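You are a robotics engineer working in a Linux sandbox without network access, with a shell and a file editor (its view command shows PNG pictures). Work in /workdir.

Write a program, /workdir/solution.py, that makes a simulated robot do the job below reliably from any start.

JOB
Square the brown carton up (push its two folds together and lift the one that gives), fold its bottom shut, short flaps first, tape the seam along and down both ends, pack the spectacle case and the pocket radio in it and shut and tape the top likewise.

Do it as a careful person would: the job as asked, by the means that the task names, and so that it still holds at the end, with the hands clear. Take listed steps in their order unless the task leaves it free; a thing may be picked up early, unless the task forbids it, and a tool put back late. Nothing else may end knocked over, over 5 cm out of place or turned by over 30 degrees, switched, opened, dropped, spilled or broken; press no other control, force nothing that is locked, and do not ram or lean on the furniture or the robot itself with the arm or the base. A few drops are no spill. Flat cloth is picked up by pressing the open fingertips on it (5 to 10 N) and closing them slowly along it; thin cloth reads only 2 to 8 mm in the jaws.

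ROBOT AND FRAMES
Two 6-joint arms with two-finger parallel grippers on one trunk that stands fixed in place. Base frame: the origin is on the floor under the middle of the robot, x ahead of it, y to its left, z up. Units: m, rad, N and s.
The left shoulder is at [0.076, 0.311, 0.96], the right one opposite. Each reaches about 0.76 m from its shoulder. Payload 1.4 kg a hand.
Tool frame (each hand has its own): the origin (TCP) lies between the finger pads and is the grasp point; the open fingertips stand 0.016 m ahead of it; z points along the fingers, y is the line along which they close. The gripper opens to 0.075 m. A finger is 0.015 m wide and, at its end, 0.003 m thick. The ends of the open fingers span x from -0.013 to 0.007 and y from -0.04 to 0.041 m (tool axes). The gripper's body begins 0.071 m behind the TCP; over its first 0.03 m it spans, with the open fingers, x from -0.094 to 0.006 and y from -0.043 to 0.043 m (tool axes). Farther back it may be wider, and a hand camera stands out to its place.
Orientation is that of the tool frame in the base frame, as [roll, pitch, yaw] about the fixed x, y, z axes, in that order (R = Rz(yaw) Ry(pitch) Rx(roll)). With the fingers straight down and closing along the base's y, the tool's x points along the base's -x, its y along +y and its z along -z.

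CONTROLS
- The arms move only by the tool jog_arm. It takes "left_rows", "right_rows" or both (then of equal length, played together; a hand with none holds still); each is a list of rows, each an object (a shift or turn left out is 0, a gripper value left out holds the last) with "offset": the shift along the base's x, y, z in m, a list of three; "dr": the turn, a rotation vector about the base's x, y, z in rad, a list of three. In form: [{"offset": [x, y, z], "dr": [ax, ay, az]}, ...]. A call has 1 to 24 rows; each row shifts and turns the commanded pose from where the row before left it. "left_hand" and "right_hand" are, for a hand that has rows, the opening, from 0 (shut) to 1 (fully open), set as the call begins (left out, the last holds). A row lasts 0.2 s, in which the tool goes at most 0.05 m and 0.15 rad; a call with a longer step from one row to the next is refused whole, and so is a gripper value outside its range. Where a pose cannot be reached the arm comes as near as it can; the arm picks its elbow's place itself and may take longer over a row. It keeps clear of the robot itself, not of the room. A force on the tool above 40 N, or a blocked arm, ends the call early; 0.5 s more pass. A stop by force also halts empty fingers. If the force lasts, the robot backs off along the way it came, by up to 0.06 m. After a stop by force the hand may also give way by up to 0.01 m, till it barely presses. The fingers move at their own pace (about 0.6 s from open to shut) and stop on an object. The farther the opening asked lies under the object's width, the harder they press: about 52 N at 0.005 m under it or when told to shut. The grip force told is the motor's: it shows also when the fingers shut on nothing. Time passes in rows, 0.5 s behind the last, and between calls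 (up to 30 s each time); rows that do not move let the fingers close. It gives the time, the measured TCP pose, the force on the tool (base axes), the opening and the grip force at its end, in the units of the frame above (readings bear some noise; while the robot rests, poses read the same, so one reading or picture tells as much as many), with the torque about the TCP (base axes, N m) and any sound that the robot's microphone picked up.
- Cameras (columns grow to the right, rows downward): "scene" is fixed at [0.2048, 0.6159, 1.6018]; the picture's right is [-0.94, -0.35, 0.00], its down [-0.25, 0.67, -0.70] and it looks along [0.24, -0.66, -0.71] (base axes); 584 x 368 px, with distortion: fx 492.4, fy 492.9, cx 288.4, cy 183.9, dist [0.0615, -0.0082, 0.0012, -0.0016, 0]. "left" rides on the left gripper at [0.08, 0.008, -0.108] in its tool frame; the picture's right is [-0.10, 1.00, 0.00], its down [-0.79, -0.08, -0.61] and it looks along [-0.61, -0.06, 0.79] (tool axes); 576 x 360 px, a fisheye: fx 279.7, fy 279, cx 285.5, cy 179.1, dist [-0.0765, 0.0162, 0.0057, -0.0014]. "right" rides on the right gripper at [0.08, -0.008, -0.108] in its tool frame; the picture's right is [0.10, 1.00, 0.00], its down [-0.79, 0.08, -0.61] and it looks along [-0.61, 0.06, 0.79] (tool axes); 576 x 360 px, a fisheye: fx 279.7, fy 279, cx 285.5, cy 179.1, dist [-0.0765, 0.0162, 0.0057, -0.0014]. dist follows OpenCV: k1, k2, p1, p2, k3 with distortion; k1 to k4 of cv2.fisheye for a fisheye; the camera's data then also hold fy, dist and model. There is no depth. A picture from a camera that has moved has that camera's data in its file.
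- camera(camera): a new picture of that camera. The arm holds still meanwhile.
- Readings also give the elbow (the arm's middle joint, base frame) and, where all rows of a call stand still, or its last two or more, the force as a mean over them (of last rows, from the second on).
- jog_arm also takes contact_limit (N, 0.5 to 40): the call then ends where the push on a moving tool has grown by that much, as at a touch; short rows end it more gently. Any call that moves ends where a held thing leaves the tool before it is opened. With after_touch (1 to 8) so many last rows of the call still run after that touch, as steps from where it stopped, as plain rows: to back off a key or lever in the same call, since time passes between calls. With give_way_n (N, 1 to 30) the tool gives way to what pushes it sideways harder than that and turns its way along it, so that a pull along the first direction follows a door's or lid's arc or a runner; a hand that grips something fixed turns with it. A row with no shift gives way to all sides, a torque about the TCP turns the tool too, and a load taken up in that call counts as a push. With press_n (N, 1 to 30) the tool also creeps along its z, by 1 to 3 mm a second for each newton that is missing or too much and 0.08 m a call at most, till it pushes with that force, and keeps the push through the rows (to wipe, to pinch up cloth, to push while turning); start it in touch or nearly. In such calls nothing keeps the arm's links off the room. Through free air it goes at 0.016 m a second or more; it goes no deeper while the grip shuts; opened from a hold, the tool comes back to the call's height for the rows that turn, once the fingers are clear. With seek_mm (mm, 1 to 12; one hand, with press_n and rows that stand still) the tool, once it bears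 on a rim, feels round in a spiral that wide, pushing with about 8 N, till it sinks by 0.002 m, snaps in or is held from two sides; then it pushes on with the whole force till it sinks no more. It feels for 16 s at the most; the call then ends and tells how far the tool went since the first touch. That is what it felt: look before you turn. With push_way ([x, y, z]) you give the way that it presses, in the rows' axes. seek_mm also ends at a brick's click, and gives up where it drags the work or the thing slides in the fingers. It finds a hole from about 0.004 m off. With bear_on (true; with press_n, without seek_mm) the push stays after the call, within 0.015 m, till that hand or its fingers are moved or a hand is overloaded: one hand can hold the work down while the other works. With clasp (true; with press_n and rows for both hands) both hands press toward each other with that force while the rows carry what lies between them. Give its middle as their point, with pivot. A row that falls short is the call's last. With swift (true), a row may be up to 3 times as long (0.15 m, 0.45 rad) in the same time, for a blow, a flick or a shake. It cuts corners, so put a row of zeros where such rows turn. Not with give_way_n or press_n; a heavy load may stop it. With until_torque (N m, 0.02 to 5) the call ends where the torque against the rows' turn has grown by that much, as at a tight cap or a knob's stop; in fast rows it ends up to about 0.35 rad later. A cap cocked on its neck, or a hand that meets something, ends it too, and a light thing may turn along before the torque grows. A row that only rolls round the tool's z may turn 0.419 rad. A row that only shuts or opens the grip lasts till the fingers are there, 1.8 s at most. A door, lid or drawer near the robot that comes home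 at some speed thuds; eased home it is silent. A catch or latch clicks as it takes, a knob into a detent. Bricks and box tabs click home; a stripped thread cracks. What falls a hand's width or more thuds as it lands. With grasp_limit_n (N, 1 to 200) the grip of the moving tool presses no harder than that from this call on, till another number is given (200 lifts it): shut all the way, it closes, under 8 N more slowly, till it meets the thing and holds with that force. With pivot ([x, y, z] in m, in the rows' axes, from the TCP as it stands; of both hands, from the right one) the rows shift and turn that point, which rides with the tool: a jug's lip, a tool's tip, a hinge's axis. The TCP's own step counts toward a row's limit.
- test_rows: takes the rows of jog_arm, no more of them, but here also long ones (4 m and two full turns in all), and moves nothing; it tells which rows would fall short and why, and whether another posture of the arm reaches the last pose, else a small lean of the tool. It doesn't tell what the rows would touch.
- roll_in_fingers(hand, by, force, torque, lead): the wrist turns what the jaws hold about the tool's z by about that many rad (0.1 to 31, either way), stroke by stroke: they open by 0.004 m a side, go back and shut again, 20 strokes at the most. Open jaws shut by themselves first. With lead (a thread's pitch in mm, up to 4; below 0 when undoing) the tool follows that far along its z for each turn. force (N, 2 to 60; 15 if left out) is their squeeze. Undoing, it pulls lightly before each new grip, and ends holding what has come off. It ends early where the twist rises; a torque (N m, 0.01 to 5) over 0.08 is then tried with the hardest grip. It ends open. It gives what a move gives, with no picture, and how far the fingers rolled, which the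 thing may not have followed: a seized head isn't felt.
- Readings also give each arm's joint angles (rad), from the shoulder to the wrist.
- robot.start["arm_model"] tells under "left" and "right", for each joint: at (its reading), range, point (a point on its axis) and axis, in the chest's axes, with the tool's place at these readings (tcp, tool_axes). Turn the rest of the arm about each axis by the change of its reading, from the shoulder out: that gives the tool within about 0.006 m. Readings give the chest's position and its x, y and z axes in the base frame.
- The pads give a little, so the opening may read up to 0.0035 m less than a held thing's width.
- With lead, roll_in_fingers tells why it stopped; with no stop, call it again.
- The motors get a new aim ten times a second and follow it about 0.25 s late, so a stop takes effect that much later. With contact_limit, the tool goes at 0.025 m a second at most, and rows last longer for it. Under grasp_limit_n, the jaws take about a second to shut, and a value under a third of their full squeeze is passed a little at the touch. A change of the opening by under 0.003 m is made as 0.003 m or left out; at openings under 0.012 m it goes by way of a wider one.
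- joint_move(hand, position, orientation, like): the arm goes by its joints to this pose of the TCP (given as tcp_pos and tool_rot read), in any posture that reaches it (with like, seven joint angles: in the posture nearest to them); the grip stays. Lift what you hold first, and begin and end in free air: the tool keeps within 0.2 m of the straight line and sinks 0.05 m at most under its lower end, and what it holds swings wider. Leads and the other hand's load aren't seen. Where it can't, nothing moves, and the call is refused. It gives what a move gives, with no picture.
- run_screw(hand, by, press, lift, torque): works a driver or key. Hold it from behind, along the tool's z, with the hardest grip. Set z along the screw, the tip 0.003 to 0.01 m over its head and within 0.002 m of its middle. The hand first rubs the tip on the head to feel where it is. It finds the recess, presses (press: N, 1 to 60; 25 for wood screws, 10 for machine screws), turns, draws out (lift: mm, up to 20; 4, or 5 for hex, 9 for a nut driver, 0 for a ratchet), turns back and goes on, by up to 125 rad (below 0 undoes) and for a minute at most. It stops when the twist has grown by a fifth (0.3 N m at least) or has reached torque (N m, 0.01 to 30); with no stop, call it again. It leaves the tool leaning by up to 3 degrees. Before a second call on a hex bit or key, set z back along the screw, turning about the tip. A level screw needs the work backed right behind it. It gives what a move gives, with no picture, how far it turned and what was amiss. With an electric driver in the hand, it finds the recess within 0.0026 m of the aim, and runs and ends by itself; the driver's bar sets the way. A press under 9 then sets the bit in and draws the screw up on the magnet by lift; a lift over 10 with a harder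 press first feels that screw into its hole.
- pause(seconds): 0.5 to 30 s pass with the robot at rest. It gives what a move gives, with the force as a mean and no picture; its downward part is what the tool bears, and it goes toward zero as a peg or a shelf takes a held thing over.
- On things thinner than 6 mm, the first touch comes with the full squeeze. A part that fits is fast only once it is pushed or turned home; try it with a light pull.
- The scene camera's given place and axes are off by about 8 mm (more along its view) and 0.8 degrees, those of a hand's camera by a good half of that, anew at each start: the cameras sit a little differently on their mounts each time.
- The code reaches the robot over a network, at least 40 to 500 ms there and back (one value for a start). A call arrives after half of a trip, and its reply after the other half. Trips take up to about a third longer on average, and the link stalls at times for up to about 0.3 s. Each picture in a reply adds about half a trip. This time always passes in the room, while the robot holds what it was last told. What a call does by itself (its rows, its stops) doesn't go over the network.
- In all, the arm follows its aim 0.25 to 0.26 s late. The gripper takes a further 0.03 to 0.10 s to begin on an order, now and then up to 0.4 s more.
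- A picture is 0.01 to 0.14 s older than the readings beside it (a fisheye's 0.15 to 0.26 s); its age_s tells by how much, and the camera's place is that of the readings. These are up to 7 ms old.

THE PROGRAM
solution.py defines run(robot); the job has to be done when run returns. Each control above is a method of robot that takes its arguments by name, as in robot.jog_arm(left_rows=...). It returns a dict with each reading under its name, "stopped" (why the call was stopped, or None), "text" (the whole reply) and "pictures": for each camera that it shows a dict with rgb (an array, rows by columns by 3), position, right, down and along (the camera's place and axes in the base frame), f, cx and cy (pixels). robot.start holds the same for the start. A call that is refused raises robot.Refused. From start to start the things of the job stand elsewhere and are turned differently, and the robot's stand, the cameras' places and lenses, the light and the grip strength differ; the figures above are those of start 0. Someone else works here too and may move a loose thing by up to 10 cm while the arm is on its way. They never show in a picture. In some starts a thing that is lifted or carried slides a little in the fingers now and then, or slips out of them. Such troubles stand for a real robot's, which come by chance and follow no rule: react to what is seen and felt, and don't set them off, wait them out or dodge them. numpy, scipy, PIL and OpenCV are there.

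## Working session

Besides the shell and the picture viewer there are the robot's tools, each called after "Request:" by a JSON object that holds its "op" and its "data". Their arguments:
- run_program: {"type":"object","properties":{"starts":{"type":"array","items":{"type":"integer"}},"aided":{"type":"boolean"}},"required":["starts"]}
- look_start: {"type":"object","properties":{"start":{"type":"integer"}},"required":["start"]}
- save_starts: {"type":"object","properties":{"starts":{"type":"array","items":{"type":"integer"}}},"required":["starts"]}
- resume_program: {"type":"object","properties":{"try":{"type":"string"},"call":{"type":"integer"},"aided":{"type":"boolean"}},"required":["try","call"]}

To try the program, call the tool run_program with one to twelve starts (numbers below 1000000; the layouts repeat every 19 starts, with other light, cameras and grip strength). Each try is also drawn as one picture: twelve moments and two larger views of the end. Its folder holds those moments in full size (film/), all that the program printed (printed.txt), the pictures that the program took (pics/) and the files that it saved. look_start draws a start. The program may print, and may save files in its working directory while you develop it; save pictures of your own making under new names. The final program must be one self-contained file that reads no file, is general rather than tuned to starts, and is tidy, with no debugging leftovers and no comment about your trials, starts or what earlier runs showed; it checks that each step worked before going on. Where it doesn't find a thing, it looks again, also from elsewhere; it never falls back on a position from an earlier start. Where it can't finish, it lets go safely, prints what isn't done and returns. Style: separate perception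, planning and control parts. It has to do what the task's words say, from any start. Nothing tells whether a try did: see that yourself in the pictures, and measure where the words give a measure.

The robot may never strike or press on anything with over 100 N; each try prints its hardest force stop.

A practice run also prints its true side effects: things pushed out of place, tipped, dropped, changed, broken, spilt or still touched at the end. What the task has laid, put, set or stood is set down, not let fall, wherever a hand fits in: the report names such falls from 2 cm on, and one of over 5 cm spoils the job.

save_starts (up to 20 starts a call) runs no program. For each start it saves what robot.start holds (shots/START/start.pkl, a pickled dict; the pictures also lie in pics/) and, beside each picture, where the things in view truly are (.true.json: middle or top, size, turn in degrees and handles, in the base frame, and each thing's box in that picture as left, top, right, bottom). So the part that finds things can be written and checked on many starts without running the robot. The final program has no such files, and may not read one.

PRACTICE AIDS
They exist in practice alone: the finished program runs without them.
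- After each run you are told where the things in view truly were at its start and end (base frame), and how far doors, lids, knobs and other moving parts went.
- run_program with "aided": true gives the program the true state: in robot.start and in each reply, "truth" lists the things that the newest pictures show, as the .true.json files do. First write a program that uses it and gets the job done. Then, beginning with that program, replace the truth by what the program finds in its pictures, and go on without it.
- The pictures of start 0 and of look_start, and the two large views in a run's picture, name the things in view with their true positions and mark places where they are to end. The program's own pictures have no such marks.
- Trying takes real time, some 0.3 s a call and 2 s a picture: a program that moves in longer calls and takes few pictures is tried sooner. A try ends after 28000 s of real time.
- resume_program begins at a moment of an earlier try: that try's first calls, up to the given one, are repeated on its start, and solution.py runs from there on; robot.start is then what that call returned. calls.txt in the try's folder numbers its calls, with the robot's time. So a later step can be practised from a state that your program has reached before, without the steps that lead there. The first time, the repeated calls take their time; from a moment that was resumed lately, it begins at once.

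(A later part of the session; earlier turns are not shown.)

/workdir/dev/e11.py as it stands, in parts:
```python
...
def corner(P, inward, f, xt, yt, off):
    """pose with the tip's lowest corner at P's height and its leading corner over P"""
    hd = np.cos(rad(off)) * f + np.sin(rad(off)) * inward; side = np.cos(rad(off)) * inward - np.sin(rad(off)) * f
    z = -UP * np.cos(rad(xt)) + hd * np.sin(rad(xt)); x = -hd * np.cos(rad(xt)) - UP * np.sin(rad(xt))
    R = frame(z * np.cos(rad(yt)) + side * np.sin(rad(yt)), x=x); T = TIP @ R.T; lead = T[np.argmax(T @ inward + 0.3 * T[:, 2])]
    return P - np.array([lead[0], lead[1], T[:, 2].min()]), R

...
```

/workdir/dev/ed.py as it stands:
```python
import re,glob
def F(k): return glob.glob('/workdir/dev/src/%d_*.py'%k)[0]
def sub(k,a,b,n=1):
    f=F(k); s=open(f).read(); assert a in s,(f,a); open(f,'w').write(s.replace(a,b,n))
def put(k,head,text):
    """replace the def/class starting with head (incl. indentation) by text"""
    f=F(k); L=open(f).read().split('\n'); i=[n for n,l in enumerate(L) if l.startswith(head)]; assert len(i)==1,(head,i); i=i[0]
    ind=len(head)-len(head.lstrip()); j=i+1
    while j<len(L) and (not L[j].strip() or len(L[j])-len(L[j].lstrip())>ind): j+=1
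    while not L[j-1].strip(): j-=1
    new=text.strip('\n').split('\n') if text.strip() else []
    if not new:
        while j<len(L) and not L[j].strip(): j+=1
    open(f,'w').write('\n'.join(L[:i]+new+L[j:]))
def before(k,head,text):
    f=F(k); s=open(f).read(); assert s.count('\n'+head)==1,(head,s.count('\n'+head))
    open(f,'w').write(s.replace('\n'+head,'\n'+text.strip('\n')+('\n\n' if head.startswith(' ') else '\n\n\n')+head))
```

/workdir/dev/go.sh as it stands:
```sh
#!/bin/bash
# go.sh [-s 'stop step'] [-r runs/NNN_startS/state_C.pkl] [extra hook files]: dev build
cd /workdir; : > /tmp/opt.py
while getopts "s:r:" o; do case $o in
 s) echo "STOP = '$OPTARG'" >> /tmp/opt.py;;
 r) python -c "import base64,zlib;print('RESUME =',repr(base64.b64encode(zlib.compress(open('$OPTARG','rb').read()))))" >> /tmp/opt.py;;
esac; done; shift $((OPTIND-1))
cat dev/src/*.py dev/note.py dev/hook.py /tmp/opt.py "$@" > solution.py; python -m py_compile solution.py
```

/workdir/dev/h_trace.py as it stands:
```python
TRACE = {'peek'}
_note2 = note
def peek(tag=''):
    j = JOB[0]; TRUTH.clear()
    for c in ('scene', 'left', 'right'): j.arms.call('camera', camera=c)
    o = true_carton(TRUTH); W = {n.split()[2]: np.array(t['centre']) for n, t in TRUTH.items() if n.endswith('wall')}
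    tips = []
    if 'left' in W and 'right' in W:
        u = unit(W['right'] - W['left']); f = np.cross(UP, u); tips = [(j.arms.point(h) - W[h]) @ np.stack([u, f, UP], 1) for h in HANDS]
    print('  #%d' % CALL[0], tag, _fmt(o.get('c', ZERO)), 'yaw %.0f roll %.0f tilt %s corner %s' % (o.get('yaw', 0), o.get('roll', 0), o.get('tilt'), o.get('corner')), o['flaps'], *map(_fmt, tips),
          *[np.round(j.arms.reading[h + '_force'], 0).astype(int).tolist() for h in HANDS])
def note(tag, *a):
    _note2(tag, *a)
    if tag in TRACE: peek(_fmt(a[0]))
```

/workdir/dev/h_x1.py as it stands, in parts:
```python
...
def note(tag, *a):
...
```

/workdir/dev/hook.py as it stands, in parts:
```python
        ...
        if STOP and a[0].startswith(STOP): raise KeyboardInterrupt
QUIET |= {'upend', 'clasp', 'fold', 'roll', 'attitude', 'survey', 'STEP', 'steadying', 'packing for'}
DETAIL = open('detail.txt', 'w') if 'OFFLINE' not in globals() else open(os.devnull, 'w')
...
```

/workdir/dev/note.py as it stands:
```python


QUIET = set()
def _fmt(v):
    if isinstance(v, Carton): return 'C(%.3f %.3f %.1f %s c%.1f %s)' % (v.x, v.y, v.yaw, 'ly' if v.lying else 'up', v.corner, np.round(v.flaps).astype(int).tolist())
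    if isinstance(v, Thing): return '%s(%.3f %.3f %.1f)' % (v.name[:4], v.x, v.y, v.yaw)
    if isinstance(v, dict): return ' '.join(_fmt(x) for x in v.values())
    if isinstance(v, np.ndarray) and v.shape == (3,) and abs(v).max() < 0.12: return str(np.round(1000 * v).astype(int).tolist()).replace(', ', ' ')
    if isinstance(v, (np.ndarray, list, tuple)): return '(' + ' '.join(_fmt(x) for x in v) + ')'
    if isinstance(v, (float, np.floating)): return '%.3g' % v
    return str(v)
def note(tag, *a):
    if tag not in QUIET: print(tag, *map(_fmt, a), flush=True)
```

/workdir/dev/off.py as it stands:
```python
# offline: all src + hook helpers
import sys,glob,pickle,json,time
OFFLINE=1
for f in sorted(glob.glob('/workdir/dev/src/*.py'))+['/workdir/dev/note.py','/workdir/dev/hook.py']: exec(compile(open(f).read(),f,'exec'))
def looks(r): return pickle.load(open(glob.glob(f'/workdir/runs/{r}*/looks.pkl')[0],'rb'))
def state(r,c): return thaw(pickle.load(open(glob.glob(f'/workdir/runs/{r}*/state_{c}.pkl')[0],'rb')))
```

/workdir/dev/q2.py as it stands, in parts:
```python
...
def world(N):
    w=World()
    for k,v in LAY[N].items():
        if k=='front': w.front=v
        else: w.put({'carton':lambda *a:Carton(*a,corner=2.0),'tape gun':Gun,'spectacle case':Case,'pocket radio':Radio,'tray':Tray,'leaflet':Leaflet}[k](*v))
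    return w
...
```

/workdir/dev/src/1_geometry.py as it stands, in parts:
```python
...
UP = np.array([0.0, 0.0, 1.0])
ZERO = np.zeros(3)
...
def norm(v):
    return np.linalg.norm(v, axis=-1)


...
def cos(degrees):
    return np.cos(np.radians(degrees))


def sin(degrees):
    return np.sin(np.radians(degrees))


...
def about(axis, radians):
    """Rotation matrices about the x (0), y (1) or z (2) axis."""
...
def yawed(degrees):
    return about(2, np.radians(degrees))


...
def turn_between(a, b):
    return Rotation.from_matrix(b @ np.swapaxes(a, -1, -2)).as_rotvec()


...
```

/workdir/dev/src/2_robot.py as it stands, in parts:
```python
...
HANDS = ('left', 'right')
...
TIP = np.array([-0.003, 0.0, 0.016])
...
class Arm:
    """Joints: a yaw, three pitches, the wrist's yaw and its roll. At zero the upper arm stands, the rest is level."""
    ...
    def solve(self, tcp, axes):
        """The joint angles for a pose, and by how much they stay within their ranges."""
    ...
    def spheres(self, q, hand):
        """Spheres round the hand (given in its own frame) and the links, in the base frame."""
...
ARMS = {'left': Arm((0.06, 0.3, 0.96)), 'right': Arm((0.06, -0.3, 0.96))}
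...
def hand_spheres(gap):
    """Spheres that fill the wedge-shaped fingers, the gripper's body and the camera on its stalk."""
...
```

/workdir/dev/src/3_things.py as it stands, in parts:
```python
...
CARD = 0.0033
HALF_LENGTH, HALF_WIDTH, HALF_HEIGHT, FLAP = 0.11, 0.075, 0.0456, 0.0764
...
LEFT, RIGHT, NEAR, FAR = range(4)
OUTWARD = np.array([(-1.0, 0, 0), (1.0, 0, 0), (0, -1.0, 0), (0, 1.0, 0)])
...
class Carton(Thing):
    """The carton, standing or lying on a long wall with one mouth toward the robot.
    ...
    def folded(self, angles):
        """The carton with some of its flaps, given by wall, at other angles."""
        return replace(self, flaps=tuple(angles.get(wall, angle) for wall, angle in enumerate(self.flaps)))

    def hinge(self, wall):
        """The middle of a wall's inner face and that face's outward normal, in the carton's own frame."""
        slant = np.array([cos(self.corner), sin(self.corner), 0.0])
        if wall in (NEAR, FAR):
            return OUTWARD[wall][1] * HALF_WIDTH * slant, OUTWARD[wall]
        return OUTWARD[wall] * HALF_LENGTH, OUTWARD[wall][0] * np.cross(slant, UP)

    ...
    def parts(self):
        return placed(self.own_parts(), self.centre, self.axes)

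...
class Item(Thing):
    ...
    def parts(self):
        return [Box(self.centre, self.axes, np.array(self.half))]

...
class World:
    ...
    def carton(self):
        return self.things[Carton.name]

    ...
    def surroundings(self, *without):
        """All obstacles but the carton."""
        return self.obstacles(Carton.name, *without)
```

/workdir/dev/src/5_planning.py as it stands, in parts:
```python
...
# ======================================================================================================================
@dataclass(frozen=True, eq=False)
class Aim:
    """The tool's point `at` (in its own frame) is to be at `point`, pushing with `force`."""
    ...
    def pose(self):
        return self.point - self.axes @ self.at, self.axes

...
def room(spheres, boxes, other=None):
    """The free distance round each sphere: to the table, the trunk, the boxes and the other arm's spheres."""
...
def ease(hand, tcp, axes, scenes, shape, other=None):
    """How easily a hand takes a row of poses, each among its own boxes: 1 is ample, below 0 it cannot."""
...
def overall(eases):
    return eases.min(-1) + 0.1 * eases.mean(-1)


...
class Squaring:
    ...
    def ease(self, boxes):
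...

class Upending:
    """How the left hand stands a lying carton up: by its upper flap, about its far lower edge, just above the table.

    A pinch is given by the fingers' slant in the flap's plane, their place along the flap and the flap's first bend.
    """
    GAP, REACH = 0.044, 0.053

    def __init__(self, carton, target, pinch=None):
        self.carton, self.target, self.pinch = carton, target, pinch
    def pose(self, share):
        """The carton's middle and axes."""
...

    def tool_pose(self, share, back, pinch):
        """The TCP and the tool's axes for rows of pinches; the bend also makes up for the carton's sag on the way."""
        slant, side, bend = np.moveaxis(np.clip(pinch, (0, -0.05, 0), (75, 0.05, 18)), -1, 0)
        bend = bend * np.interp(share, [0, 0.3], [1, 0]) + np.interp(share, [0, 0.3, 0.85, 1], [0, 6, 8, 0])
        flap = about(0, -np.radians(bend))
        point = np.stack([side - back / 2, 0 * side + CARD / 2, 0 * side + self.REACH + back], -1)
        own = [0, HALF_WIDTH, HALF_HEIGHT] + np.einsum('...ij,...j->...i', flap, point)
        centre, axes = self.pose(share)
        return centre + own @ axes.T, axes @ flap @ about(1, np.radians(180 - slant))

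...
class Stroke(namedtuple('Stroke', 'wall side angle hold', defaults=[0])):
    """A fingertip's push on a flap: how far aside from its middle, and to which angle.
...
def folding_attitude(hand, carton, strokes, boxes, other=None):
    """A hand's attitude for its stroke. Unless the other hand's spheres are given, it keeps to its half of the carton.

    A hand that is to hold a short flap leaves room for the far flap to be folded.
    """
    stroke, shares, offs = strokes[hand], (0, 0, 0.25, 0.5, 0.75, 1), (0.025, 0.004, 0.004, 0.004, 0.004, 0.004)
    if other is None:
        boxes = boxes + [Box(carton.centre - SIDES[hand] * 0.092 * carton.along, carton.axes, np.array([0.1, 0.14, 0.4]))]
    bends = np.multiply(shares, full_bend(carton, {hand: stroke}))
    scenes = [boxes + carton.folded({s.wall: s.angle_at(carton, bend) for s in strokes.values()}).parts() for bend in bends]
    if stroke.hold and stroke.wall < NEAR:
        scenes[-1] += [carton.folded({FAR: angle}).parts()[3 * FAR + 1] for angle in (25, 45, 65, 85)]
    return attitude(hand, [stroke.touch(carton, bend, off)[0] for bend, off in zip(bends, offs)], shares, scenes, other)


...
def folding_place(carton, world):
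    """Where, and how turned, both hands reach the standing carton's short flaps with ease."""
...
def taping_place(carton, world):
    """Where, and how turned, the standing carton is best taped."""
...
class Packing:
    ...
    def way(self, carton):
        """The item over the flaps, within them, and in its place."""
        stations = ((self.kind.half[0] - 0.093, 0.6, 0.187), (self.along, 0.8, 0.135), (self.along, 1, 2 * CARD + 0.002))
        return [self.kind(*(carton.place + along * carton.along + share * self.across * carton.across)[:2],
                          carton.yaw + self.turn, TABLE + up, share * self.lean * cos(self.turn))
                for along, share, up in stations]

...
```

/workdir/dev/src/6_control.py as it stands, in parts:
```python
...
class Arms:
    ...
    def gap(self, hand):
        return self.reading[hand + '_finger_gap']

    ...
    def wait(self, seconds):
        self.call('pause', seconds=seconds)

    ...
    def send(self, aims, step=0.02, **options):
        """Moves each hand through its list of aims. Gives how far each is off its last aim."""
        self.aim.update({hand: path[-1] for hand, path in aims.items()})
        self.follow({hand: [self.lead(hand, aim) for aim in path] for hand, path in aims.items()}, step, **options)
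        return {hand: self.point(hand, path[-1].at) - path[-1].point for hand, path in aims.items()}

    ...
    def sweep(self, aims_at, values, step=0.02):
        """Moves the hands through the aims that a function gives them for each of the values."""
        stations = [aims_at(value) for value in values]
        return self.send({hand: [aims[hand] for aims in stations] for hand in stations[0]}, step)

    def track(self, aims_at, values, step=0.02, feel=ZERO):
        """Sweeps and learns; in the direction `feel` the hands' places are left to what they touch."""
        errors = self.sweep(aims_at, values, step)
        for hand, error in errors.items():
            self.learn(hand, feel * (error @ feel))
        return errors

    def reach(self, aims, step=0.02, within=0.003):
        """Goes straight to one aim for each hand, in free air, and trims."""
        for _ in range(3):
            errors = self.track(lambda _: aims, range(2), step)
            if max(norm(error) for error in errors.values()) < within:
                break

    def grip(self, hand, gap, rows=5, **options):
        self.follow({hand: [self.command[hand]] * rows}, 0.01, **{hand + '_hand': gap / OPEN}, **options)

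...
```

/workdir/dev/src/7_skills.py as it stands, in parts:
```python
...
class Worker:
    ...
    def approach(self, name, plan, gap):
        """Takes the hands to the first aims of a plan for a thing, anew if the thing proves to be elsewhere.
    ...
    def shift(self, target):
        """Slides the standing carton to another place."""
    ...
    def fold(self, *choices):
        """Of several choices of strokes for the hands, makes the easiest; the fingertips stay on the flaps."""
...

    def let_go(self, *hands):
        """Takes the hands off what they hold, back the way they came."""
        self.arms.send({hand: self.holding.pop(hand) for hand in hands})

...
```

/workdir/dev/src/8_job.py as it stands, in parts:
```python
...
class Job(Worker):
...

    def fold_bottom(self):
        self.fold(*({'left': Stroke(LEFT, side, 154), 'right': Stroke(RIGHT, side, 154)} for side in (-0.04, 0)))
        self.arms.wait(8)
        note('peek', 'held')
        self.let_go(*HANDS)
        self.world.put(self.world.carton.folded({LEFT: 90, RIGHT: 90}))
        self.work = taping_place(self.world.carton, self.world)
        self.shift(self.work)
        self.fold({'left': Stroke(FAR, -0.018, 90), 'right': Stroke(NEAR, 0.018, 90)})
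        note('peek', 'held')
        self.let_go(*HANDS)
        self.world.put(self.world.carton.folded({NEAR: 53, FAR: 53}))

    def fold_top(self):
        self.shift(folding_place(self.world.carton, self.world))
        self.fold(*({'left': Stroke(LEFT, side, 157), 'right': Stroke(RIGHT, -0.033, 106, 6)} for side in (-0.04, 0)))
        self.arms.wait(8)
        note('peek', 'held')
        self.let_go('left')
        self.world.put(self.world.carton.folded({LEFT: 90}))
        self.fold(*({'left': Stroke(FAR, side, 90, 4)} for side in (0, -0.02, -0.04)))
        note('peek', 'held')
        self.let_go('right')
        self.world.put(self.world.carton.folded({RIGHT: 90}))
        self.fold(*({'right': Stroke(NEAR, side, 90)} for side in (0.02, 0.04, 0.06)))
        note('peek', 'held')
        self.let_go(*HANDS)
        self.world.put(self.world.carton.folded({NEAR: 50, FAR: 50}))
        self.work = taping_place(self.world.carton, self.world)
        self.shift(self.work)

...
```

Request:
{"op": "resume_program", "data": {"try": "065_start0", "call": 432, "aided": true}}

```text
start 0: the program ran to its end; ended at 759 s after 138 calls; force stops 0; side effects: tape gun is still touched; carton left top is still touched; picture: runs/067_start0/film.png
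truly, at the start (base frame, m): brown carton middle [0.52, -0.091, 0.737], turned -121.0 degrees; spectacle case middle [0.456, 0.22, 0.757], turned 0.0 degrees; brown carton inside top [0.486, -0.071, 0.813], turned -121.0 degrees; pocket radio middle [0.538, 0.217, 0.77], turned 86.0 degrees; brown carton right wall middle [0.425, -0.25, 0.739], turned to 2.0 degrees (shut 90.0, open 0.0); brown carton right bottom flap middle [0.357, -0.209, 0.739], turned to -0.0 degrees (shut 90.0, open 0.0); red tape gun middle [0.497, -0.593, 0.764], turned -3.0 degrees; brown carton back wall middle [0.443, -0.22, 0.746], turned to 178.0 degrees (shut 90.0, open 0.0); brown carton back bottom flap middle [0.371, -0.177, 0.746], turned to 0.0 degrees (shut 90.0, open 0.0); brown carton back top flap middle [0.515, -0.263, 0.746], turned to 0.0 degrees (shut 90.0, open 0.0); lost property tray middle [0.496, 0.218, 0.742], turned -2.0 degrees
truly, at the end (base frame, m): brown carton middle [0.511, -0.067, 0.782], turned -51.0 degrees; spectacle case middle [0.494, -0.125, 0.76], turned 40.0 degrees; brown carton inside top [0.452, -0.116, 0.743], turned -51.0 degrees; pocket radio middle [0.455, -0.169, 0.773], turned 137.0 degrees; brown carton left top flap middle [0.403, -0.055, 0.803], turned to 122.8 degrees (shut 90.0, open 0.0); brown carton left bottom flap middle [0.407, -0.06, 0.74], turned to 89.7 degrees (shut 90.0, open 0.0); brown carton left wall middle [0.382, -0.031, 0.782], turned to 88.2 degrees (shut 90.0, open 0.0); brown carton front bottom flap middle [0.482, -0.091, 0.737], turned to 90.0 degrees (shut 90.0, open 0.0); brown carton back bottom flap middle [0.424, -0.144, 0.737], turned to 90.0 degrees (shut 90.0, open 0.0); brown carton back wall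 middle [0.395, -0.168, 0.782], turned to 91.8 degrees (shut 90.0, open 0.0); red tape gun middle [0.486, -0.147, 0.956], turned -17.0 degrees; brown carton front top flap middle [0.506, -0.071, 0.866], turned to 9.8 degrees (shut 90.0, open 0.0); brown carton back top flap middle [0.395, -0.167, 0.866], turned to 1.4 degrees (shut 90.0, open 0.0); brown carton right top flap middle [0.499, -0.175, 0.821], turned to 94.2 degrees (shut 90.0, open 0.0); brown carton right bottom flap middle [0.499, -0.175, 0.74], turned to 89.7 degrees (shut 90.0, open 0.0); brown carton right wall middle [0.523, -0.204, 0.782], turned to 88.2 degrees (shut 90.0, open 0.0)
truly, parts that move: brown carton right wall turns from 90 (shut) to 0 (open) degrees: 2 at the start, 2 to 88.2 on the way, 88.2 at the end; brown carton right bottom flap turns from 90 (shut) to 0 (open) degrees: -0 at the start, -0 to 89.8 on the way, 89.7 at the end; brown carton back wall turns from 90 (shut) to 0 (open) degrees: 178 at the start, 91.8 to 178 on the way, 91.8 at the end; brown carton back bottom flap turns from 90 (shut) to 0 (open) degrees: 0 at the start, 0 to 90.1 on the way, 90 at the end; brown carton back top flap turns from 90 (shut) to 0 (open) degrees: 0 at the start, 0 to 1.5 on the way, 1.4 at the end; brown carton left top flap turns from 90 (shut) to 0 (open) degrees: 0.9 at the start, 0.9 to 152.8 on the way, 122.8 at the end; brown carton front top flap turns from 90 (shut) to 0 (open) degrees: -0.4 at the start, -0.4 to 25.4 on the way, 9.8 at the end; brown carton right top flap turns from 90 (shut) to 0 (open) degrees: 0.2 at the start, 0.2 to 107.3 on the way, 94.2 at the end
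#432 folding the top shut
folding place 0.998 (0.42 -0.13 -80.1)
  #439 look ok 0.87/4.2 C(0.405 -0.089 -54.0 up c90.2 [10, -1, 1, 0]) ERR -7 0 z0.782 y0.1 t90 c=88 b:-/90/-/90 t:1/0/-0/1
strokes ((0 -0.04 157 0) (1 -0.033 106 6)) (0.605 0.49)
strokes ((0 0 157 0) (1 -0.033 106 6)) (0.519 0.49)
  #454 look ok 0.79/4.1 C(0.423 -0.128 -81.8 up c90.2 [8, -1, 1, 0]) ERR -6 0 z0.782 y-0.3 t90 c=88 b:90/90/-/90 t:1/0/-0/1
peek held
  #475 held (0.424 -0.121 0.782) yaw -80 roll 0 tilt 90 corner 88.2 b:90/90/90/90 t:153/107/-0/1 [21 -42 5] [-49 -38 36] [0, -4, 1] [1, 2, 8]
strokes ((3 0 90 4)) (0.877)
peek held
  #493 held (0.377 -0.143 0.782) yaw -53 roll 0 tilt 90 corner 88.2 b:-/90/90/- t:92/107/17/1 (0.136 0.0697 0.0443) [-59 -26 33] [4, 2, 7] [1, 2, 8]
strokes ((2 0.02 90 0)) (1.31)
peek held
  #510 held (0.369 -0.149 0.782) yaw -50 roll 0 tilt 90 corner 88.2 b:-/-/90/90 t:92/69/12/1 (0.136 0.0706 0.044) [-92 22 51] [2, 3, 6] [-2, 0, 1]
taping place 0.949 (0.461 -0.137 -50.8)
  #517 look ok 0.70/4.3 C(0.350 -0.160 -49.4 up c90.2 [90, 90, 58, 9]) ERR -9 -2 z0.782 y0.3 t90 c=88 b:-/-/90/90 t:92/66/10/2
  #523 look ok 0.64/4.1 C(0.351 -0.162 -49.8 up c90.2 [90, 89, 57, 9]) ERR -8 -3 z0.782 y-0.1 t90 c=88 b:90/90/90/90 t:92/66/10/2
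#532 taping the top
  #537 look ok 0.69/5.4 tape(0.421 -0.627 31.2) ERR -12 -11 z0.764 y-1.8 t0 
gap 0.0219
  #550 look ok 0.69/4.6 C(0.463 -0.136 -51.6 up c90.2 [90, 88, 90, 9]) ERR -6 -0 z0.782 y-0.4 t90 c=88 b:90/90/90/- t:92/66/10/1
pressing [-37 -2 -52]
  #570 STOP None ['left hand out of reach, approached as far as the arm can']
#570 FAIL Halted('a pose was out of reach') ['seal:1994', 'tape:1912', 'let_go:1826', 'send:1428', 'follow:1412']
end #570 t=759 cpu=12
```

```bash
cd /workdir; grep -v '^clasp' runs/067_start0/detail.txt | sed -n '5,50p'; grep -A12 'attitude right' runs/059_start0/detail.txt | grep -A14 -B1 'fold 0 ' | tail -14
```

```text
attitude left 0.605 (19.6 0.284 -16)
attitude right 0.49 (14.7 -5.14 17.7)
attitude left 0.519 (24.1 -0.381 13)
attitude right 0.49 (14.7 -5.14 17.7)
fold 0 0.967 [2 1 1] [-1 2 -1] (0.3 2.4 0.9) (0.1 -0.1 -0.1)
fold 10.6 5.51 [0 6 -1] [1 -4 -2] (-0.1 3.4 1.2) (-0.5 -2.1 0.6)
fold 21.2 6.91 [1 3 0] [3 -8 -1] (-5 7.1 2.1) (1.7 -4.2 0.7)
fold 31.8 3.55 [2 -1 0] [2 -3 1] (-1.7 4.3 1.4) (1.1 -3.5 0.5)
fold 42.5 2.25 [3 -1 1] [1 -3 0] (-5.1 4.5 3.8) (-0.5 -3.4 2)
fold 53.1 2.04 [3 -2 1] [0 -4 0] (0 2.9 3.4) (0.6 -4.5 3)
fold 63.7 1.31 [-1 1 -1] [-2 -1 1] (-0.7 1.9 2.7) (0.6 -4.1 3.6)
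fold 74.3 0.443 [-1 0 -1] [-2 1 1] (-1.2 2.9 3.2) (0.4 -4.3 3.4)
fold 84.9 0.956 [0 0 1] [-2 3 1] (3.8 -3.1 3.7) (0 -1.6 3.3)
fold 95.5 2.47 [0 -2 0] [-1 9 2] (2.4 -1.8 3.8) (-2.5 0.2 3.9)
fold 106 1.57 [0 -3 0] [-1 4 0] (1.4 -1.5 2.4) (-3.6 1.8 3.4)
fold 117 -1.23 [-1 -2 -3] [0 3 -2] (-2.6 0.3 1.3) (-0.2 2.6 7.6)
fold 127 -1.3 [-2 1 -3] [0 3 -2] (-1 -0.5 1.1) (0 1.8 7.5)
fold 138 -1.15 [-4 4 0] [0 2 -2] (2.7 -5 1.4) (-0.5 3.8 8.1)
fold 149 -1.08 [-4 4 1] [0 2 -2] (-0.1 -1.9 1.7) (-0.1 3.1 7.7)
fold 151 -1.06 [-5 7 -1] [0 2 -2] (0.2 -3.2 1) (0.8 3.9 7.5)
attitude left 0.877 (-8.47 17.1 -12)
fold 0 -1.23 [-1 0 -1] (0.9 -0.1 0.3)
fold 9.95 2.64 [3 0 1] (6 -2.4 0.6)
fold 19.9 2.69 [2 2 2] (8.3 -4.7 3.1)
fold 29.8 6.16 [4 1 5] (5.5 -0.9 4.7)
fold 39.8 3.8 [-1 -1 7] (2.8 0.4 5.1)
fold 49.7 -10 [-7 4 -8] (6.4 -0.5 3.9)
fold 59.7 -4.41 [2 7 -7] (3.5 1.3 3.7)
fold 69.6 0.905 [10 7 -3] (2.3 2.7 3.2)
fold 79.6 -10.5 [2 7 -11] (1.2 3.6 2.2)
fold 89.5 -4 [4 5 -4] (-1.6 4.2 1.7)
fold 91.5 -10.2 [3 7 -10] (3.5 2.4 6.6)
attitude right 1.31 (9.12 -0.117 -1.02)
fold 0 -2.99 [3 0 1] (-0.7 -1 -0.3)
fold 9.94 -2.97 [4 -2 1] (-1.4 -0.6 -0.4)
fold 19.9 -2.49 [3 -4 -2] (-0.8 1 -1.2)
fold 29.8 -1.16 [0 -3 -4] (-2.8 -0.4 -0.4)
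fold 39.8 0.564 [-4 -2 -5] (-2 -0.4 0.5)
fold 49.7 -0.763 [-6 -2 -6] (-2.1 0.3 0.3)
fold 59.6 -1.26 [-7 0 -5] (0.1 -0.4 1.7)
fold 69.6 -1.32 [-5 0 -3] (0.7 0.4 0.6)
fold 79.5 -4.53 [-7 -1 -6] (-0.4 0.4 0.5)
fold 89.4 -4.37 [-7 0 -4] (0 0.3 0.8)
fold 91.4 -4.09 [-7 0 -4] (-2 0.5 0.6)
attitude left 1.32 [0 0 0]
attitude right 1.23 (6.68 -8.52 4.57)
--
attitude right 0.987
fold 0 0.258 [-4 -2 2] [-1 0 2] (3 0 -1) (-0.3 -0.8 -0.2)
fold 0.111 4.35 [4 3 0] [-1 -1 -2] (4.1 1.3 0.5) (-3.1 -0.7 -0.4)
fold 0.222 8.49 [8 5 -1] [-1 -2 -3] (8.6 2.6 1.7) (-4.3 -5.1 2.6)
fold 0.333 7.23 [7 4 1] [-1 0 1] (5.5 4.1 2.5) (-7.1 -3.2 1.4)
fold 0.444 4 [5 1 1] [-2 0 1] (9.4 2.1 2.4) (-3 -3.8 3.2)
fold 0.556 1.31 [2 1 -2] [-2 1 1] (1.3 3.3 2.7) (-4 -3.6 3.8)
fold 0.667 0.729 [1 0 -2] [-4 2 0] (6.8 0.4 2.9) (-4 -2.5 3.8)
fold 0.778 0.311 [0 0 -1] [-5 3 0] (4 2.3 2.9) (-4.6 -2.6 4.3)
fold 0.889 2.03 [-2 0 -1] [-5 3 2] (1.7 2.2 3.7) (-5 -1.6 4.8)
fold 1 0.628 [-2 -1 1] [6 1 0] (2.6 1.1 3.9) (-1.7 -0.2 6.6)
fold 1 0.379 [-2 -1 0] [6 -1 0] (2.1 -0.4 5.5) (-1.3 0.1 4.5)
STEP laying the tape gun ready
```

```bash
cd /workdir/dev
cat > /tmp/e.py <<'EOF'
from ed import *
before(5,'class Upending','''
def pinching(centre, axes, wall, angle, slant, side, reach):
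    """The TCP and the tool's axes for fingers astride a long flap of a carton with that middle and those axes.

    The fingers slant to the right in the flap's plane; they are `side` along the flap and `reach` from its hinge.
    """
    out = OUTWARD[wall][1]
    flap = about(0, np.radians(out * angle))
    point = np.stack(np.broadcast_arrays(side, out * CARD / 2, reach), -1)
    own = [0, out * HALF_WIDTH, HALF_HEIGHT] + np.einsum('...ij,...j->...i', flap, point)
    return centre + own @ axes.T, axes @ flap @ about(1, np.radians(180 - slant))
''')
put(5,'    def tool_pose','''
    def tool_pose(self, share, back, pinch):
        """The TCP and the tool's axes for rows of pinches; the bend also makes up for the carton's sag on the way."""
        slant, side, bend = np.moveaxis(np.clip(pinch, (0, -0.05, 0), (75, 0.05, 18)), -1, 0)
        bend = bend * np.interp(share, [0, 0.3], [1, 0]) + np.interp(share, [0, 0.3, 0.85, 1], [0, 6, 8, 0])
        return pinching(*self.pose(share), FAR, -bend, slant, side - back / 2, self.REACH + back)
''')
before(5,'@dataclass(frozen=True, eq=False)\nclass Grasp','''
class Creasing:
    """How the left hand bends a long flap in by its left corner. That takes no push, so the carton stays where it is."""
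    GAP, DEEPEST, RESTING = 0.036, 78, 42

    def __init__(self, carton, wall, slant=None):
        self.carton, self.wall, self.slant = carton, wall, slant

    def tool_pose(self, angle, back, slant):
        return pinching(self.carton.centre, self.carton.axes, self.wall, angle, slant, -0.092 - back * sin(slant),
                        0.055 + back * cos(slant))

    def aim(self, angle, back=0.0, force=ZERO):
        return Aim(*self.tool_pose(angle, back, self.slant), force, ZERO)

    def choose_slant(self, boxes, other):
        stations, slants = ((0, 0.06), (0, 0), (40, 0), (self.DEEPEST, 0), (self.RESTING, 0.06)), np.arange(40, 91, 2.0)
        boxes = boxes + [part for number, part in enumerate(self.carton.parts()) if number != 3 * self.wall + 1]
        tcp, axes = (np.stack(part, 1) for part in zip(*(self.tool_pose(*at, slants) for at in stations)))
        scores = overall(ease('left', tcp, axes, [boxes] * len(stations), hand_spheres(CARD), other))
        note('creasing', scores.max(), slants[np.argmax(scores)])
        self.slant = slants[np.argmax(scores)]
        return self
''')
sub(5,"for angle in (25, 45, 65, 85)]","for angle in (25, 45, 65, 78)]")
before(7,'    def let_go','''
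    def crease(self, wall):
        """Bends a long flap in so far that it stays over the short flaps' edges."""
        def plan(carton):
            creasing = Creasing(carton, wall).choose_slant(self.world.surroundings(), self.arms.spheres('right'))
            return {'left': creasing.aim(carton.flaps[wall], 0.06)}, creasing.slant

        arms, slant = self.arms, self.approach(Carton.name, plan, Creasing.GAP)
        creasing, start = Creasing(self.world.carton, wall, slant), self.world.carton.flaps[wall]
        arms.reach({'left': creasing.aim(start, 0.045)}, within=0.004)
        arms.reach({'left': creasing.aim(start)}, 0.012, 0.004)
        arms.grip('left', 0.0, 7, grasp_limit_n=40)
        note('crease', 0, arms.gap('left'))
        angles = np.linspace(start, Creasing.DEEPEST, 7)
        for first, last in zip(angles, [*angles[1:], angles[-1]]):
            errors = arms.track(lambda angle: {'left': creasing.aim(angle, force=-3 * cos(angle) * UP)},
                                np.linspace(first, last, 4)[1:])
            lag = np.degrees(norm(turn_between(arms.pose('left')[1], creasing.aim(last).axes)))
            note('crease', last, arms.gap('left'), errors, lag, arms.reading['left_force'])
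        arms.wait(4)
        note('peek', 'creased')
        arms.sweep(lambda angle: {'left': creasing.aim(angle)}, np.linspace(Creasing.DEEPEST, Creasing.RESTING, 6))
        arms.grip('left', 0.02, grasp_limit_n=200)
        arms.send({'left': [creasing.aim(Creasing.RESTING, back) for back in (0.01, 0.06)]})
        self.world.put(self.world.carton.folded({wall: Creasing.RESTING}))
''')
put(8,'    def fold_top','''
    def fold_top(self):
        self.shift(folding_place(self.world.carton, self.world))
        self.fold(*({'left': Stroke(LEFT, side, 157), 'right': Stroke(RIGHT, -0.033, 106, 6)} for side in (-0.04, 0)))
        self.arms.wait(8)
        note('peek', 'held')
        self.let_go('left')
        self.world.put(self.world.carton.folded({LEFT: 92}))
        self.crease(FAR)
        self.let_go('right')
        self.world.put(self.world.carton.folded({RIGHT: 90}))
        self.crease(NEAR)
        note('peek', 'both')
        self.fold_long_flaps()
''')
put(8,'    def fold_bottom','''
    def fold_long_flaps(self):
        self.work = taping_place(self.world.carton, self.world)
        self.shift(self.work)
        self.fold({'left': Stroke(FAR, -0.018, 90), 'right': Stroke(NEAR, 0.018, 90)})
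        self.arms.wait(4)
        note('peek', 'held')
        self.let_go(*HANDS)
        self.world.put(self.world.carton.folded({NEAR: 50, FAR: 50}))

    def fold_bottom(self):
        self.fold(*({'left': Stroke(LEFT, side, 154), 'right': Stroke(RIGHT, side, 154)} for side in (-0.04, 0)))
        self.arms.wait(8)
        note('peek', 'held')
        self.let_go(*HANDS)
        self.world.put(self.world.carton.folded({LEFT: 90, RIGHT: 90}))
        self.fold_long_flaps()
''')
EOF
PYTHONPATH=. python /tmp/e.py; cat > q7.py <<'EOF'
exec(open('/workdir/dev/off.py').read())
S=state('065_start0',432); W=S['job']['world']
for x,y,yaw in ((.42,-.13,-80),(.45,-.13,-80),(.47,-.2,-80),(.42,-.13,-65),(.42,-.05,-80),(.42,-.25,-80)):
    c=Carton(x,y,yaw,lying=False,shut=True,flaps=(92,106,0,0))
    Creasing(c,FAR).choose_slant(W.surroundings(),None); Creasing(c.folded({FAR:42,RIGHT:90}),NEAR).choose_slant(W.surroundings(),None)
EOF
python q7.py | paste - -
```

```text
creasing -0.234 70	creasing 0.383 82
creasing -0.000757 72	creasing 0.395 82
creasing 0.431 78	creasing 0.403 82
creasing -0.287 68	creasing 0.051 76
creasing -0.533 48	creasing 0.275 80
creasing 0.431 78	creasing 0.402 82
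```

```bash
cd /workdir/dev; cat > q7.py <<'EOF'
exec(open('/workdir/dev/off.py').read())
S=state('065_start0',432); W=S['job']['world']
def rep(c,wall,slant,flip=0):
    cr=Creasing(c,wall,slant); boxes=[p for n,p in enumerate(c.parts()) if n!=3*wall+1]; o=[]
    for a,b in ((0,.06),(0,0),(40,0),(70,0),(78,0),(42,.06)):
        p,R=cr.aim(a,b).pose(); R=R@yawed(180*flip); q,m=ARMS['left'].solve(p,R); sh=hand_spheres(CARD); sp=ARMS['left'].spheres(q,sh)
        fr=room(sp,boxes+W.surroundings()); ft=np.r_[norm((sh[:,:3]-TIP)*[1,0,1]),np.ones(5)]; e=fr/np.minimum(.25*ft,.02); k=np.argmin(e)
        j=np.argmin(np.minimum(q-Arm.LOW,Arm.HIGH-q))+1
        o.append('m%.2f(j%d) e%.1f#%d'%(m,j,e[k],k))
    print(wall,slant,flip,' | '.join(o))
for x,y,yaw in ((.42,-.13,-80),(.45,-.2,-80),(.45,-.2,-60)):
    c=Carton(x,y,yaw,lying=False,shut=True,flaps=(92,106,0,0)); print(x,y,yaw)
    for s in (55,75): rep(c,FAR,s)
    for s in (55,75): rep(c.folded({FAR:42,RIGHT:90}),NEAR,s)
print(np.round(hand_spheres(CARD)[:24],3).tolist())
EOF
python q7.py
```

```text
0.42 -0.13 -80
3 55 0 m0.75(j5) e7.3#34 | m0.80(j5) e4.5#20 | m0.85(j3) e1.1#22 | m0.18(j4) e-0.8#16 | m-0.02(j4) e-0.7#17 | m0.62(j3) e2.6#16
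3 75 0 m0.47(j5) e3.8#34 | m0.58(j5) e3.1#34 | m0.47(j4) e2.0#16 | m-0.01(j4) e0.2#16 | m-0.13(j4) e0.2#16 | m0.41(j4) e3.7#34
2 55 0 m0.79(j3) e6.4#34 | m0.87(j3) e4.2#30 | m0.47(j5) e0.8#19 | m0.14(j5) e-0.4#19 | m0.05(j5) e-0.4#18 | m0.39(j5) e2.9#11
2 75 0 m0.44(j3) e4.5#34 | m0.60(j3) e3.8#34 | m0.49(j5) e1.2#19 | m0.32(j5) e-0.1#11 | m0.30(j5) e-0.1#10 | m0.34(j5) e3.4#11
0.45 -0.2 -80
3 55 0 m0.77(j5) e7.3#20 | m0.58(j5) e4.5#20 | m1.05(j4) e1.1#22 | m0.40(j4) e-0.8#16 | m0.23(j4) e-0.7#17 | m0.92(j3) e2.6#16
3 75 0 m0.59(j5) e3.9#34 | m0.67(j5) e3.8#34 | m0.62(j4) e2.0#16 | m0.21(j4) e0.2#16 | m0.11(j4) e0.2#16 | m0.52(j4) e3.7#10
2 55 0 m1.00(j5) e6.5#19 | m1.05(j5) e4.2#30 | m0.52(j5) e0.8#19 | m0.18(j5) e-0.4#19 | m0.10(j5) e-0.4#18 | m0.44(j5) e2.9#11
2 75 0 m0.71(j3) e4.5#34 | m0.74(j4) e3.8#34 | m0.58(j5) e1.2#19 | m0.42(j5) e-0.1#11 | m0.40(j5) e-0.1#10 | m0.46(j5) e3.4#11
0.45 -0.2 -60
3 55 0 m1.17(j5) e7.3#20 | m1.20(j5) e4.5#20 | m1.04(j4) e1.1#22 | m0.51(j4) e-0.8#16 | m0.34(j4) e-0.7#17 | m0.90(j3) e2.6#16
3 75 0 m0.72(j4) e4.5#34 | m0.77(j4) e3.8#34 | m0.49(j4) e2.0#16 | m0.16(j4) e0.2#16 | m0.08(j4) e0.2#16 | m0.37(j4) e3.3#38
2 55 0 m1.03(j3) e3.7#34 | m1.21(j3) e4.2#30 | m0.86(j5) e0.8#19 | m0.53(j5) e-0.4#19 | m0.48(j5) e-0.4#18 | m0.76(j5) e2.9#11
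2 75 0 m0.62(j4) e3.6#34 | m0.67(j4) e3.8#34 | m0.53(j4) e1.2#19 | m0.27(j4) e-0.1#11 | m0.18(j4) e-0.1#10 | m0.44(j4) e3.4#11
[[-0.022, -0.004, 0.0, 0.003], [-0.022, 0.004, 0.0, 0.003], [0.003, -0.004, 0.0, 0.003], [0.003, 0.004, 0.0, 0.003], [-0.043, -0.007, -0.02, 0.005], [-0.043, 0.007, -0.02, 0.005], [-0.02, -0.007, -0.02, 0.005], [-0.02, 0.007, -0.02, 0.005], [0.002, -0.007, -0.02, 0.005], [0.002, 0.007, -0.02, 0.005], [-0.065, -0.011, -0.04, 0.008], [-0.065, 0.011, -0.04, 0.008], [-0.035, -0.011, -0.04, 0.008], [-0.035, 0.011, -0.04, 0.008], [0.0, -0.011, -0.04, 0.008], [0.0, 0.011, -0.04, 0.008], [-0.083, -0.017, -0.058, 0.014], [-0.083, 0.017, -0.058, 0.014], [-0.045, -0.017, -0.058, 0.014], [-0.045, 0.017, -0.058, 0.014], [-0.007, -0.017, -0.058, 0.014], [-0.007, 0.017, -0.058, 0.014], [-0.08, -0.033, -0.085, 0.016], [-0.08, 0.0, -0.085, 0.016]]
```

```bash
cd /workdir/dev; cat > /tmp/e.py <<'EOF'
from ed import *
sub(5,"0.036, 78, 42","0.036, 62, 32"); sub(5,"for angle in (25, 45, 65, 78)]","for angle in (20, 35, 50, Creasing.DEEPEST)]")
sub(5,"(0, 0), (40, 0), (self.DEEPEST","(0, 0), (30, 0), (self.DEEPEST")
EOF
PYTHONPATH=. python /tmp/e.py; cd ..; sed -i "s/'upend', 'clasp', /'upend', 'clasp', 'crease', /" dev/hook.py; dev/go.sh -r runs/065_start0/state_432.pkl dev/h_trace.py
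```

```text
(no output)
```

Request:
{"op": "resume_program", "data": {"try": "065_start0", "call": 432, "aided": true}}

```text
start 0: the program ran to its end; ended at 804 s after 167 calls; force stops 0; side effects: carton back top is still touched; tape gun is still touched; picture: runs/068_start0/film.png
truly, at the start (base frame, m): brown carton middle [0.52, -0.091, 0.737], turned -121.0 degrees; spectacle case middle [0.456, 0.22, 0.757], turned 0.0 degrees; brown carton inside top [0.486, -0.071, 0.813], turned -121.0 degrees; pocket radio middle [0.538, 0.217, 0.77], turned 86.0 degrees; brown carton right wall middle [0.425, -0.25, 0.739], turned to 2.0 degrees (shut 90.0, open 0.0); brown carton right bottom flap middle [0.357, -0.209, 0.739], turned to -0.0 degrees (shut 90.0, open 0.0); red tape gun middle [0.497, -0.593, 0.764], turned -3.0 degrees; brown carton back wall middle [0.443, -0.22, 0.746], turned to 178.0 degrees (shut 90.0, open 0.0); brown carton back bottom flap middle [0.371, -0.177, 0.746], turned to 0.0 degrees (shut 90.0, open 0.0); brown carton back top flap middle [0.515, -0.263, 0.746], turned to 0.0 degrees (shut 90.0, open 0.0); lost property tray middle [0.496, 0.218, 0.742], turned -2.0 degrees
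truly, at the end (base frame, m): brown carton middle [0.525, -0.087, 0.782], turned -49.0 degrees; spectacle case middle [0.506, -0.144, 0.76], turned 43.0 degrees; pocket radio middle [0.471, -0.186, 0.773], turned 137.0 degrees; brown carton left top flap middle [0.418, -0.082, 0.824], turned to 90.0 degrees (shut 90.0, open 0.0); brown carton front top flap middle [0.496, -0.112, 0.828], turned to 90.3 degrees (shut 90.0, open 0.0); brown carton back top flap middle [0.437, -0.162, 0.83], turned to 87.7 degrees (shut 90.0, open 0.0); brown carton left wall middle [0.393, -0.053, 0.782], turned to 90.1 degrees (shut 90.0, open 0.0); red tape gun middle [0.517, -0.157, 0.992], turned -9.0 degrees; brown carton back wall middle [0.408, -0.187, 0.782], turned to 89.9 degrees (shut 90.0, open 0.0); brown carton right top flap middle [0.515, -0.193, 0.824], turned to 90.0 degrees (shut 90.0, open 0.0); brown carton right bottom flap middle [0.515, -0.193, 0.74], turned to 89.7 degrees (shut 90.0, open 0.0); brown carton right wall middle [0.539, -0.222, 0.782], turned to 90.1 degrees (shut 90.0, open 0.0); lost property tray middle [0.496, 0.218, 0.742], turned -2.0 degrees; carton leaflet middle [0.827, -0.213, 0.868], turned -90.0 degrees
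truly, parts that move: brown carton right wall turns from 90 (shut) to 0 (open) degrees: 2 at the start, 2 to 90.1 on the way, 90.1 at the end; brown carton right bottom flap turns from 90 (shut) to 0 (open) degrees: -0 at the start, -0 to 89.8 on the way, 89.7 at the end; brown carton back wall turns from 90 (shut) to 0 (open) degrees: 178 at the start, 89.9 to 178 on the way, 89.9 at the end; brown carton back bottom flap turns from 90 (shut) to 0 (open) degrees: 0 at the start, 0 to 90.1 on the way, 90 at the end; brown carton back top flap turns from 90 (shut) to 0 (open) degrees: 0 at the start, 0 to 90.3 on the way, 87.7 at the end; brown carton left top flap turns from 90 (shut) to 0 (open) degrees: 0.9 at the start, 0.9 to 149.2 on the way, 90 at the end; brown carton front top flap turns from 90 (shut) to 0 (open) degrees: -0.4 at the start, -0.4 to 90.3 on the way, 90.3 at the end; brown carton right top flap turns from 90 (shut) to 0 (open) degrees: 0.2 at the start, 0.2 to 107.3 on the way, 90 at the end
#432 folding the top shut
folding place 0.998 (0.42 -0.13 -80.1)
  #439 look ok 0.86/4.2 C(0.405 -0.089 -54.0 up c90.2 [11, -1, 1, 0]) ERR -7 0 z0.782 y0.1 t90 c=88 b:-/90/-/90 t:1/0/-0/1
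strokes ((0 -0.04 157 0) (1 -0.033 106 6)) (0.605 0.527)
strokes ((0 0 157 0) (1 -0.033 106 6)) (0.518 0.527)
  #454 look ok 0.79/4.1 C(0.423 -0.128 -80.8 up c90.2 [6, -1, 3, 0]) ERR -5 0 z0.782 y-0.1 t90 c=88 b:90/90/-/90 t:1/0/-0/1
peek held
  #475 held (0.423 -0.119 0.782) yaw -79 roll 0 tilt 90 corner 88.2 b:90/90/90/90 t:149/107/-0/1 [24 -41 5] [-43 -37 37] [1, -3, 1] [-1, 2, 8]
creasing 0.434 76
peek creased
  #493 creased (0.426 -0.119 0.782) yaw -81 roll 0 tilt 90 corner 88.2 b:90/90/-/- t:90/107/62/1 [44 22 73] [-42 -37 37] [-1, -3, 0] [0, 4, 9]
creasing 0.534 84
  #502 look ok 0.91/4.0 C(0.421 -0.121 -81.6 up c90.2 [93, 89, 1, 30]) ERR -6 -1 z0.782 y-0.4 t90 c=88 b:90/90/90/90 t:90/82/31/1
peek creased
  #516 creased (0.433 -0.122 0.783) yaw -81 roll 0 tilt 89 corner 90.1 b:90/90/90/90 t:90/88/27/60 [34 -34 74] (-0.0184 -0.0405 0.139) [0, 0, 0] [1, 0, -1]
peek both
  #522 both (0.427 -0.119 0.782) yaw -82 roll 0 tilt 90 corner 90.1 b:90/90/90/90 t:90/84/27/31 [-23 -59 100] (-0.0147 -0.0341 0.14) [2, 0, -1] [0, 0, 0]
taping place 0.949 (0.461 -0.137 -50.8)
  #528 look ok 0.88/4.0 C(0.421 -0.121 -82.2 up c90.2 [92, 89, 30, 25]) ERR -6 -2 z0.782 y-0.7 t90 c=90 b:90/90/-/- t:90/84/27/31
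strokes ((3 -0.018 90 0) (2 0.018 90 0)) (1.31 1.32)
  #544 look ok 0.91/4.0 C(0.460 -0.136 -49.7 up c90.2 [92, 89, 30, 25]) ERR -7 1 z0.782 y-0.2 t90 c=90 b:-/90/90/90 t:90/84/27/31
peek held
  #558 held (0.466 -0.138 0.782) yaw -49 roll 0 tilt 90 corner 90.1 b:-/90/90/90 t:90/90/82/90 [91 21 56] [-100 -20 56] [0, 2, 5] [2, 0, 5]
#559 taping the top
  #565 look ok 0.69/5.4 tape(0.422 -0.627 31.3) ERR -11 -12 z0.764 y-1.7 t0 
gap 0.0219
  #578 look ok 0.95/4.4 C(0.460 -0.138 -49.6 up c90.2 [92, 89, 50, 47]) ERR -6 -1 z0.782 y-0.4 t90 c=90 b:-/90/-/- t:90/87/47/51
pressing [-2 1 -2]
  #599 STOP None ['left hand out of reach, approached as far as the arm can']
#599 FAIL Halted('a pose was out of reach') ['seal:2051', 'tape:1969', 'let_go:1883', 'send:1460', 'follow:1444']
end #599 t=804 cpu=13
```

```bash
cd /workdir; grep -v '^clasp' runs/068_start0/detail.txt | sed -n '25,200p' | cut -c1-110
```

```text
crease 0 0.0027
crease 10.6 0.0027 [-1 -2 0] 2.22 (2.8 -0.6 4.1)
crease 20.9 0.0027 [-2 -2 0] 1.53 (1.1 -1.4 2.4)
crease 31.2 0.0027 [-3 -1 -1] 0.482 (2.1 -2.2 1.7)
crease 41.5 0.0027 [-1 0 -1] 0.844 (0.2 -2.1 2.1)
crease 51.7 0.0027 [-2 0 -2] 0.374 (-0.6 -1.2 2.5)
crease 62 0.0027 [-2 -1 -2] 0.373 (-1.6 -0.9 4.2)
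crease 62 0.0027 [-2 0 -1] 0.293 (-0.6 -1.9 0.1)
crease 0 0.0027
crease 10.9 0.0027 [0 0 -1] 1.91 (-1.9 2.4 5.1)
crease 21.1 0.0027 [2 0 1] 2.17 (-3.2 -0.1 4.2)
crease 31.3 0.0027 [4 2 2] 1.03 (-3.2 2.7 4.3)
crease 41.6 0.0027 [2 0 -1] 0.75 (-0.9 0.9 -0.1)
crease 51.8 0.0027 [2 0 -1] 0.766 (-3.1 2.4 3.5)
crease 62 0.0027 [3 0 0] 0.635 (-2.4 0.7 2.4)
crease 62 0.0027 [2 -1 0] 0.537 (0.5 -0.4 0.2)
attitude left 1.32 [0 0 0]
attitude right 1.23 (6.68 -8.52 4.57)
attitude left 1.31 (7.64 -8.26 0.968)
attitude right 1.32 (-2.65 0.474 0.505)
fold 0 -0.411 [-4 -2 -1] [1 -1 -1] (2.5 -0.3 0.3) (-1.5 -1.2 0.2)
fold 10.9 -0.0745 [-2 1 -5] [0 -2 -2] (6.3 -1.5 0.4) (-4.1 -1.9 1.9)
fold 21.7 0.447 [-2 1 -4] [-3 -3 -3] (2.6 0.4 3) (-1.2 -3.8 2.4)
fold 32.6 1.96 [-1 2 -1] [-5 -5 -2] (2.7 1.4 2.7) (-3.5 -3.8 3.7)
fold 43.4 2.46 [1 3 1] [-4 -3 0] (2 2.1 6) (-1.6 -4 4.5)
fold 54.3 4.42 [2 4 4] [5 7 4] (1 1.7 4.5) (-1.1 -2.7 5.9)
fold 65.1 4.7 [4 3 5] [5 6 4] (3.1 1.7 5.6) (-0.4 -0.6 5.6)
fold 67.1 3.57 [4 2 4] [4 4 1] (-0.5 3.2 5) (2.2 0.8 4.2)
STEP taping the top
#559 t=742 taping the top
roll (0.17 -0.02 80) [5 0 1] [0 0 0] 
roll (0.155 -0.045 80) [4 -1 2] [0 0 0] 
roll (0.145 -0.045 80) [0 2 2] [0 0 0] 
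roll (0.135 -0.045 80) [0 0 0] [0 0 0] 
roll (0.125 -0.045 80 -2) [-2 1 1] [-2 0 0] 
roll (0.125 -0.045 80 -3.5) [-2 1 0] [-4 0 0] 
roll (0.125 -0.045 80 -4.5) [-2 0 0] [-6 0 0] 
roll (0.125 -0.035 80 -4.5 1) [1 -2 0] [-5 0 0] 
roll (0.125 -0.022 80 -4.5 1) [0 -1 -1] [-5 0 0] 
roll (0.125 -0.01 80 -4.5 1) [0 -1 -1] [-6 0 0] 
roll (0.1 0.012 74 -1 -4) [16 0 3] [-6 0 3] 
roll (0.085 0.012 72 -1 -6) [26 -9 0] [-6 0 4] 
roll (0.07 0.012 72 -1 -6) [-30 9 5] [-6 0 9] 
steadying 0.865 (-0.0585 0.0897 -46.7 49.8 65.6)
```

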